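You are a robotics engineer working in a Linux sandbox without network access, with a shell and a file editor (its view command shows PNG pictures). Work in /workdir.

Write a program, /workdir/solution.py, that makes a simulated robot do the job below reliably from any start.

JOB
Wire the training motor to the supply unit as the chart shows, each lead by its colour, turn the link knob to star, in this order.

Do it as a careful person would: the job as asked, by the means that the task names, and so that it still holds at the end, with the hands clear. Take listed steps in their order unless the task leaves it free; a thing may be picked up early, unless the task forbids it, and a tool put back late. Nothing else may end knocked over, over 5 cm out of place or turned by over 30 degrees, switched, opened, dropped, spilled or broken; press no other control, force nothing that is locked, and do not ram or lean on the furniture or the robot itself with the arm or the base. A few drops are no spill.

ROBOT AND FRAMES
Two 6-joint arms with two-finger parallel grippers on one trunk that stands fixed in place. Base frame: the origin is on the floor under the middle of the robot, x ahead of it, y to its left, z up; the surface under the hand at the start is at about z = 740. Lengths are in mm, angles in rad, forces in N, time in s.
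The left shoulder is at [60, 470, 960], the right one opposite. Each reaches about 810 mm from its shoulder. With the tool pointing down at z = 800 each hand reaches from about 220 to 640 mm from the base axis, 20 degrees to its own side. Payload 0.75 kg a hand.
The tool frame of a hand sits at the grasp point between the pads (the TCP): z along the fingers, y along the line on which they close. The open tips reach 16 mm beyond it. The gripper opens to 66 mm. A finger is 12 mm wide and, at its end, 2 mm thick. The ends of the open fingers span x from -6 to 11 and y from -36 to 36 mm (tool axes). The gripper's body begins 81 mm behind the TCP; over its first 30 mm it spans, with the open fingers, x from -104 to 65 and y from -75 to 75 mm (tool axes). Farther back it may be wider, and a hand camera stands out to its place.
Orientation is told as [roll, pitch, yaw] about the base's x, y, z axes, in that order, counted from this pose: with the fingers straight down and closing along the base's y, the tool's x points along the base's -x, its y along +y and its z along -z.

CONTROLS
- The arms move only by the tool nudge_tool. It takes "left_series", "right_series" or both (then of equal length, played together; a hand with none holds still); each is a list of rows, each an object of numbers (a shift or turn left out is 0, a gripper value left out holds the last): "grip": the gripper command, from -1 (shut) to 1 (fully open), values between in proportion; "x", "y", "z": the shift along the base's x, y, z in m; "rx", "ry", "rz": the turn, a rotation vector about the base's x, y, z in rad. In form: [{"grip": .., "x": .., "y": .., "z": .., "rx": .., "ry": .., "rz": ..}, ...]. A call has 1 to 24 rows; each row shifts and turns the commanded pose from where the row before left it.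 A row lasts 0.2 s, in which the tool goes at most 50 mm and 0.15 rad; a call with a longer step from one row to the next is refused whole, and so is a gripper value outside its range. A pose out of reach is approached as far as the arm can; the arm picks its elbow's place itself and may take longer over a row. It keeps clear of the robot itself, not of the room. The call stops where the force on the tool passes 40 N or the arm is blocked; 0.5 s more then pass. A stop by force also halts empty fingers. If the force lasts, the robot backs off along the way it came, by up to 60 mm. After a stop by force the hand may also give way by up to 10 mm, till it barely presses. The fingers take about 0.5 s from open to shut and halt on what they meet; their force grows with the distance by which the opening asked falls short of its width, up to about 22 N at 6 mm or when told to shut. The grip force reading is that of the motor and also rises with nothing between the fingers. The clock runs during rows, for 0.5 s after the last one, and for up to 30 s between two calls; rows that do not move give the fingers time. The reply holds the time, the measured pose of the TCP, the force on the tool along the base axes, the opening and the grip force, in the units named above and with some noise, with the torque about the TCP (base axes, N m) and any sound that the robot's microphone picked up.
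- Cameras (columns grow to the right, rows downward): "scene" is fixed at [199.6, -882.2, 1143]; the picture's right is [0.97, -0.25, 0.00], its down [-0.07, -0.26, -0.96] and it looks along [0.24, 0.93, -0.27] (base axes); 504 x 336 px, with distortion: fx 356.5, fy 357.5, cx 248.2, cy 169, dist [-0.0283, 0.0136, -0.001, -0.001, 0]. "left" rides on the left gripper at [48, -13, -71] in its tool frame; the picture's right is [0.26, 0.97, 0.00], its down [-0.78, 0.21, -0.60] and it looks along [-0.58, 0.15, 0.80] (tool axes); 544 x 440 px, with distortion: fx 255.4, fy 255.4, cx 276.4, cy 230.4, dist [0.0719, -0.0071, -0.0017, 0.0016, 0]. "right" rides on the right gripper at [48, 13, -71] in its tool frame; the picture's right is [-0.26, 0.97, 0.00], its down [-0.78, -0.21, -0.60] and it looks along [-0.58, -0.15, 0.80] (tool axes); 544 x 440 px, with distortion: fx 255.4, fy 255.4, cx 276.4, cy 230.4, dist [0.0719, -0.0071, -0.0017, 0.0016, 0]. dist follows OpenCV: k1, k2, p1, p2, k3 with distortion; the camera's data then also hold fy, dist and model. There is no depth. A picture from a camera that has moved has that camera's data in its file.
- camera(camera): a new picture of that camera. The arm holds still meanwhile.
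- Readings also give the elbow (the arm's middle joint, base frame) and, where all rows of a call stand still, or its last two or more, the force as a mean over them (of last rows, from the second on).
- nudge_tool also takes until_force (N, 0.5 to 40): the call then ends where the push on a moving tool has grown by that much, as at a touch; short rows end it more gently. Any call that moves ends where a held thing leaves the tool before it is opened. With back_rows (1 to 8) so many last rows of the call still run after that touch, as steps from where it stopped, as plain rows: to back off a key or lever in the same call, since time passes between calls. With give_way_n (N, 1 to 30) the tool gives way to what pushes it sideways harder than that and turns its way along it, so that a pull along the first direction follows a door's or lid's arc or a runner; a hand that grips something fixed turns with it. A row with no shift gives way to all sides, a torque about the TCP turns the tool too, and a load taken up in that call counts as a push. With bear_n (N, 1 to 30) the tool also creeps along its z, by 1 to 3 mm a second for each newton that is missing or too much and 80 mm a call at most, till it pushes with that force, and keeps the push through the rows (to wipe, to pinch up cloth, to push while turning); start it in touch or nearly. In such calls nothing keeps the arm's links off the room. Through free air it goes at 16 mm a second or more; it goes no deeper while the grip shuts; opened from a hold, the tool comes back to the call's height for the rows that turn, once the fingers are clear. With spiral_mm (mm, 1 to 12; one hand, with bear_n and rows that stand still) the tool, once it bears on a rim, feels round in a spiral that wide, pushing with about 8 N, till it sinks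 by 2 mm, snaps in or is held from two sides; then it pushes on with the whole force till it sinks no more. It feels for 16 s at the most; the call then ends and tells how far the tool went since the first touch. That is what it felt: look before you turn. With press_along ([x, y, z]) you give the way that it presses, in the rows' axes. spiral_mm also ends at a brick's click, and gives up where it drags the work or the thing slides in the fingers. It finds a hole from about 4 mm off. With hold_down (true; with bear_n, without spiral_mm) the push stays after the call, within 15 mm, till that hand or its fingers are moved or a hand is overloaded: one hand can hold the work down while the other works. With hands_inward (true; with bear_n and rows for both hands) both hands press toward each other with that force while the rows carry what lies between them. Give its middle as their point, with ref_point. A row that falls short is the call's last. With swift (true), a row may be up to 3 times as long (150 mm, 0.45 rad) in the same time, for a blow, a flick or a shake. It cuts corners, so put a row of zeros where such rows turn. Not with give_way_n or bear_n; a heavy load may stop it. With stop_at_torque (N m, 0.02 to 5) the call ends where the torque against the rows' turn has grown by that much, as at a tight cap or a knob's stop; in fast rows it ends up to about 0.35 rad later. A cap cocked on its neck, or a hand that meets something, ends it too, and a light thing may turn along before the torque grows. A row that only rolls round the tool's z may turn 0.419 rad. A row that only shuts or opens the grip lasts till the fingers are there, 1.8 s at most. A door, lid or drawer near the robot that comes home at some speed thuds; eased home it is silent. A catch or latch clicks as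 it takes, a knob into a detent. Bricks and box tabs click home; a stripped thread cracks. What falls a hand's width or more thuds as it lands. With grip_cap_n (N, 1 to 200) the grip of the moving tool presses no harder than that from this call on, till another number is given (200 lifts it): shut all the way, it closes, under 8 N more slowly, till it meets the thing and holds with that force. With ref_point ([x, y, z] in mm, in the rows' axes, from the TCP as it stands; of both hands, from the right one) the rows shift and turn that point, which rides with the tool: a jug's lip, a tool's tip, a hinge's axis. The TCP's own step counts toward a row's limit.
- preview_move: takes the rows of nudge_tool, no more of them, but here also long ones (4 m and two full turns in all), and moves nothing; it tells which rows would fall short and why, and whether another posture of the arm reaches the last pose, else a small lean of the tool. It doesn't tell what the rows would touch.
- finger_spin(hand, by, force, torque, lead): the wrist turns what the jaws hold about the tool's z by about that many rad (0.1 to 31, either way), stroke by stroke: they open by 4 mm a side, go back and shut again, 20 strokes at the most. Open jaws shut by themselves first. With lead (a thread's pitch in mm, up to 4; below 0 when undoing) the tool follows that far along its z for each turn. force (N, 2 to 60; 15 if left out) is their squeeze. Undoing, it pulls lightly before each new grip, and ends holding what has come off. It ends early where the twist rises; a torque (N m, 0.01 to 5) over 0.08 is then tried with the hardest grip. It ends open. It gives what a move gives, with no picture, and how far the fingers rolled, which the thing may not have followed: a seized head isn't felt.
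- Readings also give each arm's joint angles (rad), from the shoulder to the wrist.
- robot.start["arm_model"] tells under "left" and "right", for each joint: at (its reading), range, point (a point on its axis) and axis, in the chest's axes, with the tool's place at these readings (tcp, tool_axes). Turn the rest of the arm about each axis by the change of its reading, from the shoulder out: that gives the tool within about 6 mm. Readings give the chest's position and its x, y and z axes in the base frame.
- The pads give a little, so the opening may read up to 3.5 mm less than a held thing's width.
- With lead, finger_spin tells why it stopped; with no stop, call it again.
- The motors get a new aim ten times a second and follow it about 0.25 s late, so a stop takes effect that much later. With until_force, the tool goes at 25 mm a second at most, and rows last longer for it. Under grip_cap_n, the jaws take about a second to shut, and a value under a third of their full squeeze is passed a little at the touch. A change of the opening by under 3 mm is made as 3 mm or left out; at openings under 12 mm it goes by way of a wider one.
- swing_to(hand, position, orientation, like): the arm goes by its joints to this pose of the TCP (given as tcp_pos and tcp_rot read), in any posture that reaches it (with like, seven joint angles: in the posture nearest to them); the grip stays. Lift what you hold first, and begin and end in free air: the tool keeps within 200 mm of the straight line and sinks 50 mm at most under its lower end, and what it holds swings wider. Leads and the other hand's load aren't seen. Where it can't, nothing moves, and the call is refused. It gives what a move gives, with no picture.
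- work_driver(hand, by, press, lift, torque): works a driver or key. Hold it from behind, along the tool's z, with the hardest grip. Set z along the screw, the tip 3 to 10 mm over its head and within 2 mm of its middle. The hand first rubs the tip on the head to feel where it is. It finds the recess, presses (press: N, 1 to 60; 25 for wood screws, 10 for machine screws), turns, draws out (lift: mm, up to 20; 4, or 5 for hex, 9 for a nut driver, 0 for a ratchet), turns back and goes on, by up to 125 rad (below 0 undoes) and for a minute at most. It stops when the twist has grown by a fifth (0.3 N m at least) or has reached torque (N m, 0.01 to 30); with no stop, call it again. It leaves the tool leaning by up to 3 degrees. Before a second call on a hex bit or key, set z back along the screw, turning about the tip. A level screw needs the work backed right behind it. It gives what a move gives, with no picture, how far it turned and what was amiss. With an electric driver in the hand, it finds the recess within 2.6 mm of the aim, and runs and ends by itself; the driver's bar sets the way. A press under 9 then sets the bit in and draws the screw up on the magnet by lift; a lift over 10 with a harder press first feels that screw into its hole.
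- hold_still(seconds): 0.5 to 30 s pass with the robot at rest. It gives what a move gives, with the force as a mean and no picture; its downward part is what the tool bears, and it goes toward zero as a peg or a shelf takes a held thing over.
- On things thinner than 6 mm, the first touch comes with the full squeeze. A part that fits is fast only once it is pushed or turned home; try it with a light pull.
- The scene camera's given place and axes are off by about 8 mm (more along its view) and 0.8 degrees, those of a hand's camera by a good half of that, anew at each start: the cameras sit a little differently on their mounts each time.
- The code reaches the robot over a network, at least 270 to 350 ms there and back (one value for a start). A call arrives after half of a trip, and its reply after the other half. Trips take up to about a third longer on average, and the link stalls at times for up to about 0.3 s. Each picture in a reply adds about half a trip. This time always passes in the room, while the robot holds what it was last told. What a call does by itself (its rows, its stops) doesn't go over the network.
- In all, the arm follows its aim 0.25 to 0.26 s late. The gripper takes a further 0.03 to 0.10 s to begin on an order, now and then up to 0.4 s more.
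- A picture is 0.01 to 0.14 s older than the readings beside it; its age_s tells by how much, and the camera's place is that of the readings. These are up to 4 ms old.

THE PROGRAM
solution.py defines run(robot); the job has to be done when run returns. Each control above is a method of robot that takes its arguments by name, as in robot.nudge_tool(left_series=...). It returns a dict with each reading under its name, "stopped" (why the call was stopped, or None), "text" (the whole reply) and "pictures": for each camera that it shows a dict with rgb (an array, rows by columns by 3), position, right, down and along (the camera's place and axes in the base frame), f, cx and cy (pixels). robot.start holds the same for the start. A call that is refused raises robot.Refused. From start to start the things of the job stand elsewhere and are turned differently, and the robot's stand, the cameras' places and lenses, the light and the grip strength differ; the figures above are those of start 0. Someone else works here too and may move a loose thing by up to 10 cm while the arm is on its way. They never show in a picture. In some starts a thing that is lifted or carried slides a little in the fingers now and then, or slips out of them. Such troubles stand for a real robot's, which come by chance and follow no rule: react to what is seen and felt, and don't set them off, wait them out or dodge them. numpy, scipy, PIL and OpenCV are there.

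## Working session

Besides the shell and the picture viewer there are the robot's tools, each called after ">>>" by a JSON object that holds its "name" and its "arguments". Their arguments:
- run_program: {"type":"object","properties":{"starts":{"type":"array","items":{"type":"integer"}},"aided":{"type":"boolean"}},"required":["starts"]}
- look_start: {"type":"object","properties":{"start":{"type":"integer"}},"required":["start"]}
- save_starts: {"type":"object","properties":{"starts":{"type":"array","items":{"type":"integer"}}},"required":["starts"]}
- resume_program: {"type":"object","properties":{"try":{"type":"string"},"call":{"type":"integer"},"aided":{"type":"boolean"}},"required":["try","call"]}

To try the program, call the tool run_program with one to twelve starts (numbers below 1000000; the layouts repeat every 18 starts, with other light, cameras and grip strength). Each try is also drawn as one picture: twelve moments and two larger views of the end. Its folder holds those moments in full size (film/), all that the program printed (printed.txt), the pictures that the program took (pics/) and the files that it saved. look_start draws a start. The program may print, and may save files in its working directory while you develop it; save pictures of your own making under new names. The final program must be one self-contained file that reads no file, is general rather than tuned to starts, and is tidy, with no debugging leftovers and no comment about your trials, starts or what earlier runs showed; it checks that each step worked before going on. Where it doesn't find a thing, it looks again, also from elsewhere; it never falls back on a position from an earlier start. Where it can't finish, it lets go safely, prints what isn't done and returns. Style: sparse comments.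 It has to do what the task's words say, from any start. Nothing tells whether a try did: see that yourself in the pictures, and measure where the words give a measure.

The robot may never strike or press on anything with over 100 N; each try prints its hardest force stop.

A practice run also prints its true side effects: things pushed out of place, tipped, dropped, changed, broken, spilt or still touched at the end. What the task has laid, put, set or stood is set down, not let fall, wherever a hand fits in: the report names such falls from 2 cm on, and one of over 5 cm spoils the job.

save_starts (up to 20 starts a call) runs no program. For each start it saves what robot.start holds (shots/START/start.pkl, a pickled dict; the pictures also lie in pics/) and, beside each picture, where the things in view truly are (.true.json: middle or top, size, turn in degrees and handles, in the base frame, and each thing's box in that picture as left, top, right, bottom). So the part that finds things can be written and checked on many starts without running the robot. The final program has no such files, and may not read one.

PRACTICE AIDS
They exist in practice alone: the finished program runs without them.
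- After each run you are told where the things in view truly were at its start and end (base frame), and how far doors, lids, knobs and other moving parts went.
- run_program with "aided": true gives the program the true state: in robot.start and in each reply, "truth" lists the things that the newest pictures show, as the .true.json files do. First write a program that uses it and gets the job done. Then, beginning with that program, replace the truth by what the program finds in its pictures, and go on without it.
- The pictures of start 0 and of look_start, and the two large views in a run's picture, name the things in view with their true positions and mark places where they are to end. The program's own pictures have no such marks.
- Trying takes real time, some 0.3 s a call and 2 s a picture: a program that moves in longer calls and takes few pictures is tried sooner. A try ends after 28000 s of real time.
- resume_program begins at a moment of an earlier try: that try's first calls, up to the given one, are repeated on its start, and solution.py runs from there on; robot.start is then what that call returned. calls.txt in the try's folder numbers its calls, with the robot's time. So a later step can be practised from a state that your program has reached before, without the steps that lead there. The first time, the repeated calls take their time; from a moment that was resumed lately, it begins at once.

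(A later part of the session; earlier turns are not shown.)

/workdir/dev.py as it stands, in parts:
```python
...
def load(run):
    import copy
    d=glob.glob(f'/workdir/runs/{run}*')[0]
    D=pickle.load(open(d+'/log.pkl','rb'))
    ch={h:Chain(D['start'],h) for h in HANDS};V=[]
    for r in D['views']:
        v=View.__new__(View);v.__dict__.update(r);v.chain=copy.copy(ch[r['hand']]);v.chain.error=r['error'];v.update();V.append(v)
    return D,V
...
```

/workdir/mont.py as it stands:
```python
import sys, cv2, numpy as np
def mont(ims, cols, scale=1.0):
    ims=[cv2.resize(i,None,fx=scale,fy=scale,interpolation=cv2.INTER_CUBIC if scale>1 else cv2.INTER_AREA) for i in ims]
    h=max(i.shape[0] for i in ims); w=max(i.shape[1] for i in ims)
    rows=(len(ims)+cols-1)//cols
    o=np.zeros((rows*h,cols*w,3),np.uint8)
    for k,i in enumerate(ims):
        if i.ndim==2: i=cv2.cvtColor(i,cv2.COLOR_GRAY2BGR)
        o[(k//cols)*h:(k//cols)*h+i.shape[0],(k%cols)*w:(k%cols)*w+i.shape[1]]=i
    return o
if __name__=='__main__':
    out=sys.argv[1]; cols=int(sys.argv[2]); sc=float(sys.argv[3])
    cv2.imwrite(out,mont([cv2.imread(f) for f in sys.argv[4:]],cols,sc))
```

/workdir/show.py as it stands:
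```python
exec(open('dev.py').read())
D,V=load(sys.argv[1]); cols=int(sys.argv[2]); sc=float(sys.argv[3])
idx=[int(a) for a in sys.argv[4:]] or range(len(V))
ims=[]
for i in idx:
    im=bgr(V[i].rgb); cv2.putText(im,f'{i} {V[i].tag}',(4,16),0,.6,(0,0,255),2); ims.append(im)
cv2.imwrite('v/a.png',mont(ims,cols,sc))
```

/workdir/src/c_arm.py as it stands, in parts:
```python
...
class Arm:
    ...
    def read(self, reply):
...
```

```bash
cd /workdir && cat runs/013_start8/log.txt | tail -n +50 | grep -v cand | cut -c1-230; cat runs/013_start8/printed.txt | tail
```

```text
[62] loose [('brown', array([ 400., -297.,  746.])), ('brown', array([394., 211., 749.])), ('black', array([ 478., -269.,  746.])), ('black', array([500., 238., 749.])), ('grey', array([317., 133., 748.])), ('grey', array([ 356., 
[62] bench [  3.15   3.66 740.24] [ 0.97 -0.36  1.29  0.05  0.23 -0.49 -0.78 -0.11  0.28  2.06  0.14 -0.15 -0.45  0.21 -0.08 -0.38]
[62] TASK green supply left 15.0 [451.7  103.21 746.48]
[64] view 28 above green
[64] grasp 2.2 {'spot': array([-4. ,  0. , -0.3]), 'pitch': np.float64(0.2617993877991494), 'roll': np.float64(0.0), 'opening': 26}
[67] view 29 near green
[67] near [450.37 105.04 747.25] 5.21 [-1.29 -1.61 57.26] 0.84 0.8 T[447 108 746] e[2.6 5.  1.1]
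[68]   down [-1.15 -0.56 -2.32] [ 11.  -12.8  -4.2]
[69]   down [0.13 0.83 0.47] [ 10.7 -12.   -3.8]
[70]   down [ 0.06  1.29 -0.15] [ 4.3 -5.2  4.1]
[71] shut 12.0 [-0.05 -0.   16.46] 15.1 T[447 108 747] e[1.8 4.9 0.1]
[73] view 30 held green
[73] hold 12.0 0.9 [ 2.27  0.   -1.92] -2.09 T[452  88 777] e[2.1 4.5 0.5]
[75] view 31 held green
[75] hold 12.0 0.95 [2.8  0.   0.37] 3.24 T[488   0 791] e[ 2.7  2.9 -0. ]
[75] ring None roll -15.0 555.26
[76]   in 12 [-13.43  -1.71  -0.75] [-9.5  8.9  1.9] T[492  -1 789] e[3.3 2.3 0.7]
[77]   in 8 [-7.6 -0.3 -0.3] [-3.   2.2  1.4] T[498   0 790] e[3.1 2.7 0. ]
[78]   in 5 [-6.37  0.1  -0.53] [-9.9 10.2  1.5] T[499   1 790] e[ 3.3  2.  -0.2]
[79]   in 2.5 [-1.67  0.25 -0.26] [-9.8 10.   1.6] T[504   0 790] e[3.  3.1 0.1]
[80]   in 0 [-0.05 -0.03 -0.24] [-10.3   9.7   1.3] T[506   1 790] e[2.6 1.9 0.3]
[81]   in -2 [ 0.55 -0.05 -1.59] [-10.6  10.2   1.2] T[506   1 788] e[3.2 1.9 0.8]
[82]   in -4 [ 0.65 -0.46 -1.73] [-13.7  10.9   0.9] T[507   0 788] e[2.3 2.5 0.8]
[83]   push [ 0.9  -0.73 -1.84] [-13.1   7.9   0.8] T[507   0 788] e[2.6 2.3 0.7]
[84]   push [ 1.58 -0.76 -2.44] [-12.8   4.7  -0.4] T[507   0 788] e[3.3 2.2 0.2]
[85]   push [ 2.06 -1.05 -2.58] [-7.1 -3.1 -2.4] T[508   0 787] e[2.8 2.  1. ]
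[86]   push [ 5.8  -0.57 -1.83] [-21.9  10.3  -2.9] T[511   0 787] e[3.5 2.6 1.4]
[87]   push [10.74  0.06  0.52] [-22.    8.5  -1. ] T[516   0 789] e[3.4 3.1 1.7]
[88]   push [12.73 -0.54  0.48] [-28.2  10.8   1.1] T[518   0 789] e[3.4 2.6 1.8]
[89]   push [13.04 -0.41 -0.01] [ 7.4 -7.   3.1] T[518   0 789] e[3.7 2.9 1.3]
[90]   eased [13.   -0.47 -0.02] [ 6.8 -7.3  3. ] T[518   0 789] e[3.7 2.8 1.3]
[91] view 32 pushed green
[94] view 33 left green
[94] seated 0.96 [12.71  0.03 -2.99] [-4.53 -9.09 56.39] T[518   0 788] e[2.7 2.9 2.4]
[94] TASK blue supply left 15.0 [439.75 246.89 749.13]
[97] view 34 above blue
[97] grasp 0.45 {'spot': array([-4. ,  0. , -2.3]), 'pitch': np.float64(0.2617993877991494), 'roll': np.float64(0.0), 'opening': 26}
[100] view 35 near blue
[100] near [440.14 249.88 747.28] 4.75 [-3.97  4.31 57.  ] 0.89 0.98 T[437 253 746] e[3.  4.9 0.7]
[101]   down [ 1.69 -1.71  1.  ] [ 6.5 -6.8 -4.7]
[102]   down [-0.69 -0.12 -1.06] [ 1.1 -0.6  3.3]
[103]   down [0.41 1.02 0.68] [ 1.8 -0.6  1.9]
[104] shut 12.0 [ 0.32  0.   14.88] 15.24 T[439 254 747] e[ 2.3  3.9 -0.3]
[106] view 36 held blue
[106] hold 12.0 0.91 [2.78 0.   1.26] 3.4 T[437 234 775] e[ 2.1  3.7 -0.2]
[108] view 37 held blue
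[108] hold 12.0 0.97 [2.46 0.   1.93] 4.81 T[484  44 788] e[ 3.4  2.2 -1. ]
[108] ring None roll -6.0 546.34
[109]   in 12 [-12.01  -1.57   1.3 ] [-8.4  9.1  1.3] T[493  39 792] e[ 3.7  2.4 -0.4]
[110]   in 8 [-8.3  -1.38 -0.34] [-9.4  8.7  0.8] T[497  39 790] e[ 3.4  2.4 -0.1]
[111]   in 5 [-4.62 -0.01 -0.16] [-10.3   9.4   1.9] T[501  40 791] e[ 3.   2.8 -0.7]
[112]   in 2.5 [-1.25  0.45  0.56] [-9.3  8.8  2. ] T[504  41 792] e[ 3.4  2.5 -1.1]
[113]   in 0 [-0.53  0.16 -0.27] [-10.1   9.1   1.1] T[505  40 791] e[ 3.1  3.  -0.8]
[114]   in -2 [ 0.66 -0.21 -0.38] [-10.3   9.    2.9] T[506  40 791] e[ 3.3  2.7 -1. ]
[115]   in -4 [ 0.65 -0.88 -1.24] [-13.5  10.2   2.7] T[506  40 790] e[ 3.3  2.  -0.8]
[116]   push [ 0.83 -1.68 -1.71] [-15.2  10.2   1.6] T[506  39 789] e[ 3.5  2.4 -0.3]
[117]   push [ 0.99 -1.8  -1.78] [-18.9  10.9   3.3] T[506  39 789] e[ 3.6  2.3 -0.3]
[118]   push [ 1.07 -1.91 -1.73] [-20.6  10.5   2.2] T[506  39 789] e[ 3.7  2.2 -0.2]
[119]   push [ 1.13 -1.98 -1.7 ] [-22.6   9.3   1.1] T[506  39 789] e[ 3.8  2.1 -0.2]
[120]   push [ 1.28 -2.19 -1.68] [-21.8   5.1   2.3] T[506  39 789] e[ 3.9  2.  -0.2]
[121]   push [ 1.44 -2.2  -1.71] [-20.9   2.6   2.4] T[506  39 789] e[ 4.1  2.  -0.3]
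[122]   push [ 1.56 -2.19 -1.72] [-22.   -0.4   0.5] T[506  39 789] e[ 4.2  2.  -0.3]
[123]   eased [ 0.9  -2.57 -1.15] [-10.5   7.7   0.1] T[506  38 790] e[ 3.6  2.7 -0.7]
[124] view 38 pushed blue
[127] view 39 left blue
[127] seated 0.3 [16.99  1.11  2.56] [ 4.06 -9.51 56.36] T[509  37 749] e[11.7  5.9 41.4]
[127] TASK grey supply left 15.0 [316.81 132.79 747.99]
[130] view 40 above grey
[130] grasp 1.38 {'spot': array([-4. ,  0. , -0.3]), 'pitch': np.float64(0.2617993877991494), 'roll': np.float64(0.0), 'opening': 26}
[133] view 41 near grey
[133] near [316.59 136.77 744.77] 3.04 [-0.34  2.17 57.25] 0.84 0.88 T[313 138 746] e[ 3.   6.7 -1.3]
[134]   down [-1.31 -1.57  1.92] [ 5.4 -7.7 -5. ]
[135]   down [ 0.37 -0.73  0.53] [ 0.  -2.4  2.4]
[136]   down [ 0.11  1.27 -0.33] [ 0.5 -1.3  2.8]
[137] shut 12.0 [-0.18  0.   15.64] 14.9 T[314 139 747] e[ 2.5  5.8 -2.3]
[139] view 42 held grey
[139] hold 12.0 0.83 [ 0.85  0.   -0.41] -2.29 T[317 121 773] e[ 1.6  6.  -2.3]
[141] view 43 held grey
[141] hold 12.0 0.96 [0.82 0.   1.53] 1.8 T[484  80 790] e[ 5.3  3.3 -0.9]
[141] ring None roll 0.0 535.47
[142]   in 12 [-14.13  -1.19  -1.67] [-9.4  7.8  1.8] T[490  79 790] e[ 4.5  2.7 -1.1]
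[143]   in 8 [-9.39 -0.81 -0.97] [-7.9  7.3  1.5] T[494  80 790] e[ 5.2  2.2 -0.5]
[144]   in 5 [-4.43  0.75  0.95] [-9.5  7.9  1.4] T[499  81 792] e[ 5.2  2.8 -0.9]
[145]   in 2.5 [-2.26 -0.1   0.16] [-10.1   8.    1.3] T[502  80 791] e[ 4.4  2.7 -0.5]
[146]   in 0 [-0.34 -0.03 -0.1 ] [-9.6  8.3  2.3] T[503  80 791] e[ 5.3  2.7 -0.7]
[147]   in -2 [ 1.19 -0.05 -0.48] [-8.7  9.   0.7] T[505  80 791] e[ 4.8  3.  -1. ]
[148]   in -4 [ 2.42 -0.08 -1.17] [-10.3   8.7   1.9] T[506  80 790] e[ 5.   3.  -0.7]
[149]   push [ 2.99 -0.3  -1.61] [-12.    6.2   0.2] T[507  80 789] e[ 4.6  2.7 -0.2]
[150]   push [ 3.39  0.08 -2.25] [-15.4   8.8  -1.9] T[507  80 789] e[ 5.   3.1 -0.8]
[151]   push [ 6.66 -0.27 -2.24] [-10.    2.9  -4.1] T[510  80 788] e[5.3 2.8 0.1]
[152]   push [12.49  0.1  -1.83] [-19.7   7.3  -3.8] T[516  80 788] e[5.1 3.2 0.3]
[153]   push [13.97 -0.18 -2.01] [-26.4   9.4  -2.6] T[517  80 788] e[5.6 2.9 0.1]
[154]   push [18.5  -0.05 -1.79] [-27.7   8.7  -4.4] T[522  80 788] e[5.1 3.1 0.3]
[155]   push [18.88 -0.51 -2.05] [-30.6   7.9  -1.1] T[522  80 788] e[5.5 2.6 0.2]
[156]   eased [18.42 -0.42 -2.22] [-1.1  0.4  2.9] T[522  80 788] e[5.  2.7 0. ]
[157] view 44 pushed grey
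[160] view 45 left grey
[160] seated 0.88 [17.14 -0.07 -2.05] [-3.41  1.29 57.18] T[522  80 788] e[-1.4  2.9  2.4]
[160] TASK black supply left 15.0 [500.31 237.6  749.13]
[163] view 46 above black
[163] grasp inf None
[163] TASK black supply left 15.0 [ 478.48 -269.46  745.97]
[163] TROUBLE the left hand cannot look at [ 478. -269.  746.]
[164] TASK black supply left 15.0 [ 478.48 -269.46  745.97]
[164] TROUBLE the left hand cannot look at [ 478. -269.  746.]
[164] TASK black supply left 15.0 [ 478.48 -269.46  745.97]
[164] TROUBLE the left hand cannot look at [ 478. -269.  746.]
[164] TASK black supply left 15.0 [ 478.48 -269.46  745.97]
[164] TROUBLE the left hand cannot look at [ 478. -269.  746.]
[164] TASK black supply left 15.0 [ 478.48 -269.46  745.97]
[164] TROUBLE the left hand cannot look at [ 478. -269.  746.]
[164] TASK black supply left 15.0 [ 478.48 -269.46  745.97]
[164] TROUBLE the left hand cannot look at [ 478. -269.  746.]
[164] TASK black supply left 15.0 [ 478.48 -269.46  745.97]
[164] TROUBLE the left hand cannot look at [ 478. -269.  746.]
[164] TASK black supply left 15.0 [ 478.48 -269.46  745.97]
[164] TROUBLE the left hand cannot look at [ 478. -269.  746.]
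[164] TASK black supply left 15.0 [ 478.48 -269.46  745.97]
[164] TROUBLE the left hand cannot look at [ 478. -269.  746.]
[164] TASK black supply left 15.0 [ 478.48 -269.46  745.97]
[164] TROUBLE the left hand cannot look at [ 478. -269.  746.]
```

View /workdir/runs/013_start8/film.png

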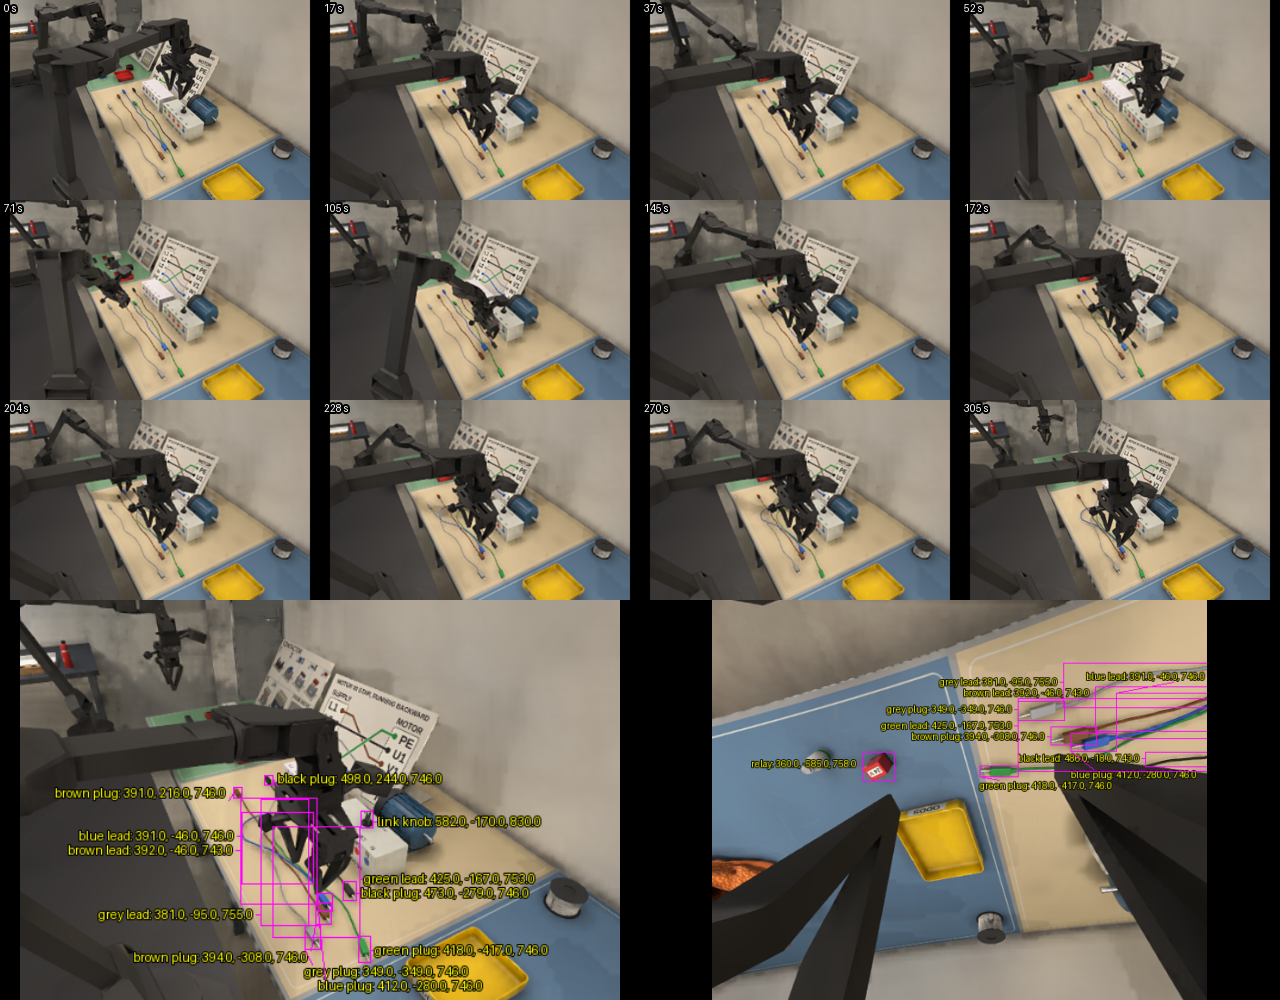

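```bash
cd /workdir && python show.py 013 3 1 31 32 33 37 38 39 43 44 45
```

```text
(no output)
```

View /workdir/v/a.png

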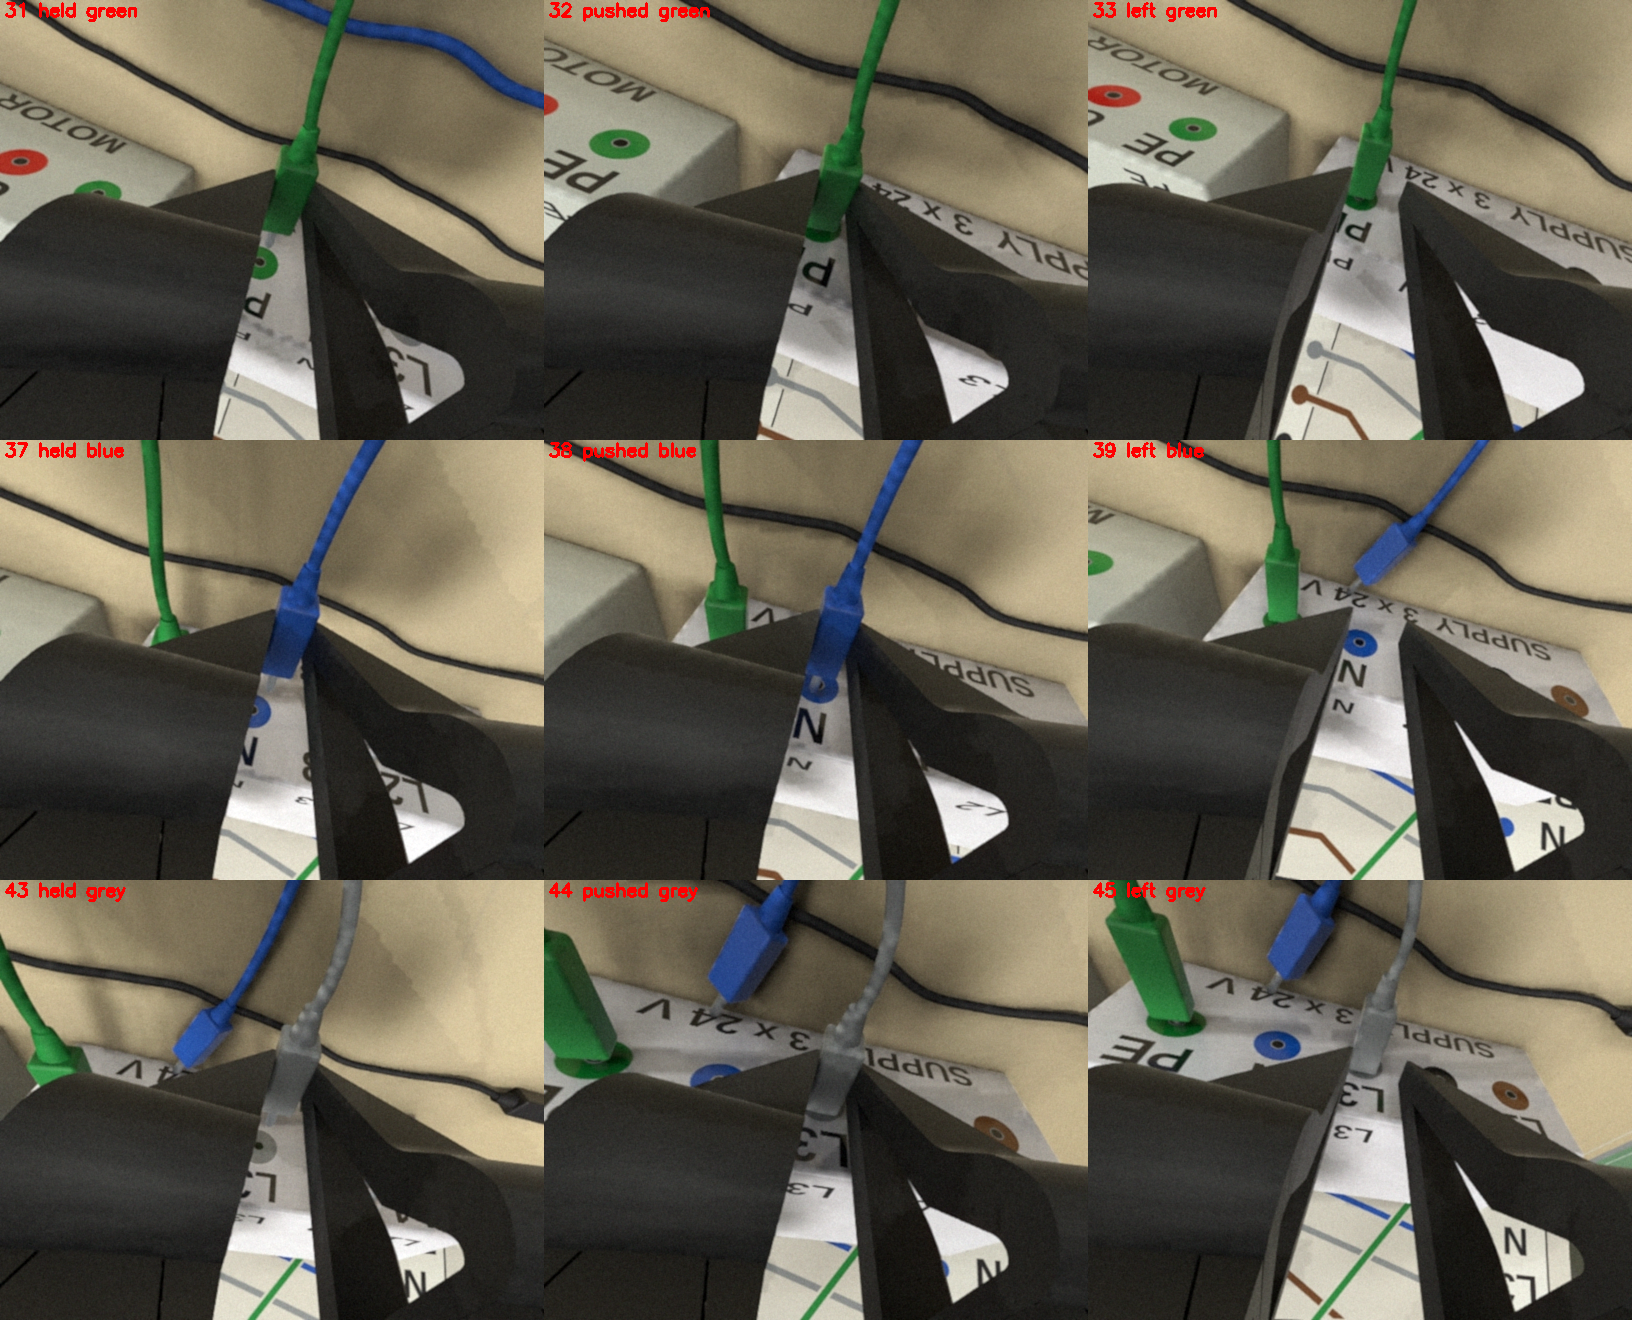

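```bash
cd /workdir && cat > t25.py <<'EOF'
exec(open('dev.py').read())
D,V=load(sys.argv[1])
for i,(n,k,o) in enumerate(D['calls']):
    if o.get('stopped') or 'sound' in o['text'].lower() or 'click' in o['text'].lower() or any('sound' in x for x in o): print(i+1,n,o.get('stopped'),o['text'][-300:].replace('\n',' | '))
print(D['calls'][153][2]['text'])
print([k for k in D['calls'][153][2]])
for t in D['calls'][153][2]['truth']: print(t)
EOF
python t25.py 013
```

```text
89 nudge_tool stopped in row 3 (left hand): the force on the tool passed its limit at 40 N (the readings are from after the stop); the commanded pose is now the measured one ition: [-0.1, 0.2, 960.0] | chest axes: [[1.0, 0.0, 0.0002], [0.0, 1.0, -0.0001], [-0.0002, 0.0001, 1.0]] | stops so far: 1, the hardest at 40 N | stopped in row 3 (left hand): the force on the tool passed its limit at 40 N (the readings are from after the stop); the commanded pose is now the measured one
time_s: 283.9
left_tcp_pos: [513.9, 86.1, 798.7]
left_tcp_rot: [-0.03, -0.223, 0.009]
left_contact_force: [-27.7, 8.7, -4.4]
left_moment: [-0.18, 0.09, -0.05]
left_gripper_width: 12.0
left_finger_force: 29.5
left_joint angles: [0.745, 0.923, 0.0, 0.99, -0.15, 1.052, 0.813]
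left_elbow: [261.9, 283.0, 1093.9]
right_tcp_pos: [297.3, -430.5, 1030.2]
right_tcp_rot: [0.037, -0.005, 0.024]
right_contact_force: [-0.2, 0.1, -0.1]
right_moment: [-0.01, 0.0, -0.02]
right_gripper_width: 66.0
right_finger_force: 0.0
right_joint angles: [0.134, -0.393, 0.0, 2.063, 0.037, 1.463, 0.106]
right_elbow: [1.1, -477.9, 1260.1]
left joints allow a turn about the tool's z of: [3.84, -2.094]
chest position: [-0.2, 0.0, 960.0]
chest axes: [[1.0, 0.0, 0.0002], [0.0, 1.0, 0.0001], [-0.0002, -0.0001, 1.0]]
heard: snap
stops so far: 1, the hardest at 40 N
['stopped', 'text', 'time_s', 'left_tcp_pos', 'left_tcp_rot', 'left_contact_force', 'left_moment', 'left_gripper_width', 'left_finger_force', 'left_joint angles', 'left_elbow', 'right_tcp_pos', 'right_tcp_rot', 'right_contact_force', 'right_moment', 'right_gripper_width', 'right_finger_force', 'right_joint angles', 'right_elbow', "left joints allow a turn about the tool's z of", 'chest position', 'chest axes', 'heard', 'stops so far', 'truth']
{'name': 'brown lead', 'centre': [392.0, -46.0, 743.0], 'corners': [[391.0, 184.0, 746.0], [394.0, -276.0, 746.0], [394.0, -276.0, 746.0], [391.0, 184.0, 746.0]], 'top_z': 746.0}
{'name': 'brown plug', 'centre': [391.0, 216.0, 746.0], 'size': [13.0, 13.0, 48.0], 'yaw': 101.0, 'tilt': 90, 'foot_top_z': [740.0, 753.0]}
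{'name': 'brown plug', 'centre': [394.0, -308.0, 746.0], 'size': [13.0, 13.0, 48.0], 'yaw': 91.0, 'tilt': 90, 'foot_top_z': [740.0, 753.0]}
{'name': 'black lead', 'centre': [486.0, -18.0, 743.0], 'corners': [[474.0, -248.0, 746.0], [474.0, -248.0, 746.0], [497.0, 212.0, 746.0], [497.0, 212.0, 746.0]], 'top_z': 746.0}
{'name': 'black plug', 'centre': [498.0, 244.0, 746.0], 'size': [13.0, 13.0, 48.0], 'yaw': 57.0, 'tilt': 90, 'foot_top_z': [740.0, 753.0]}
{'name': 'black plug', 'centre': [473.0, -279.0, 746.0], 'size': [13.0, 13.0, 48.0], 'yaw': 64.0, 'tilt': 90, 'foot_top_z': [740.0, 753.0]}
{'name': 'grey lead', 'centre': [381.0, -95.0, 755.0], 'corners': [[349.0, -317.0, 746.0], [349.0, -317.0, 746.0], [490.0, 81.0, 789.0], [462.0, 79.0, 785.0]], 'top_z': 789.0}
{'name': 'grey plug', 'centre': [522.0, 80.0, 788.0], 'size': [13.0, 13.0, 48.0], 'yaw': 127.0, 'tilt': 89, 'foot_top_z': [781.0, 795.0]}
{'name': 'grey plug', 'centre': [349.0, -349.0, 746.0], 'size': [13.0, 13.0, 48.0], 'yaw': 96.0, 'tilt': 90, 'foot_top_z': [740.0, 753.0]}
{'name': 'blue lead', 'centre': [391.0, -46.0, 746.0], 'corners': [[413.0, -248.0, 746.0], [413.0, -248.0, 746.0], [480.0, 53.0, 749.0], [365.0, 68.0, 744.0]], 'top_z': 750.0}
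{'name': 'blue plug', 'centre': [509.0, 38.0, 749.0], 'size': [13.0, 13.0, 48.0], 'yaw': -118.0, 'tilt': 90, 'foot_top_z': [740.0, 758.0]}
{'name': 'blue plug', 'centre': [412.0, -280.0, 746.0], 'size': [13.0, 13.0, 48.0], 'yaw': 179.0, 'tilt': 90, 'foot_top_z': [740.0, 753.0]}
{'name': 'green lead', 'centre': [425.0, -167.0, 753.0], 'corners': [[426.0, -386.0, 747.0], [426.0, -386.0, 747.0], [486.0, 0.0, 787.0], [414.0, -15.0, 767.0]], 'top_z': 787.0}
{'name': 'green plug', 'centre': [518.0, 0.0, 788.0], 'size': [13.0, 13.0, 48.0], 'yaw': -88.0, 'tilt': 91, 'foot_top_z': [780.0, 796.0]}
{'name': 'green plug', 'centre': [418.0, -417.0, 746.0], 'size': [13.0, 13.0, 48.0], 'yaw': 157.0, 'tilt': 90, 'foot_top_z': [740.0, 753.0]}
{'name': 'link knob', 'centre': [582.0, -170.0, 830.0], 'handles': [[582.0, -170.0, 835.0]], 'moves': 'turns', 'axis': [0.0, 0.0, -1.0], 'pivot': [582.0, -170.0, 820.0], 'now': -45.0, 'shut_open': [-45.0, 45.0]}
```

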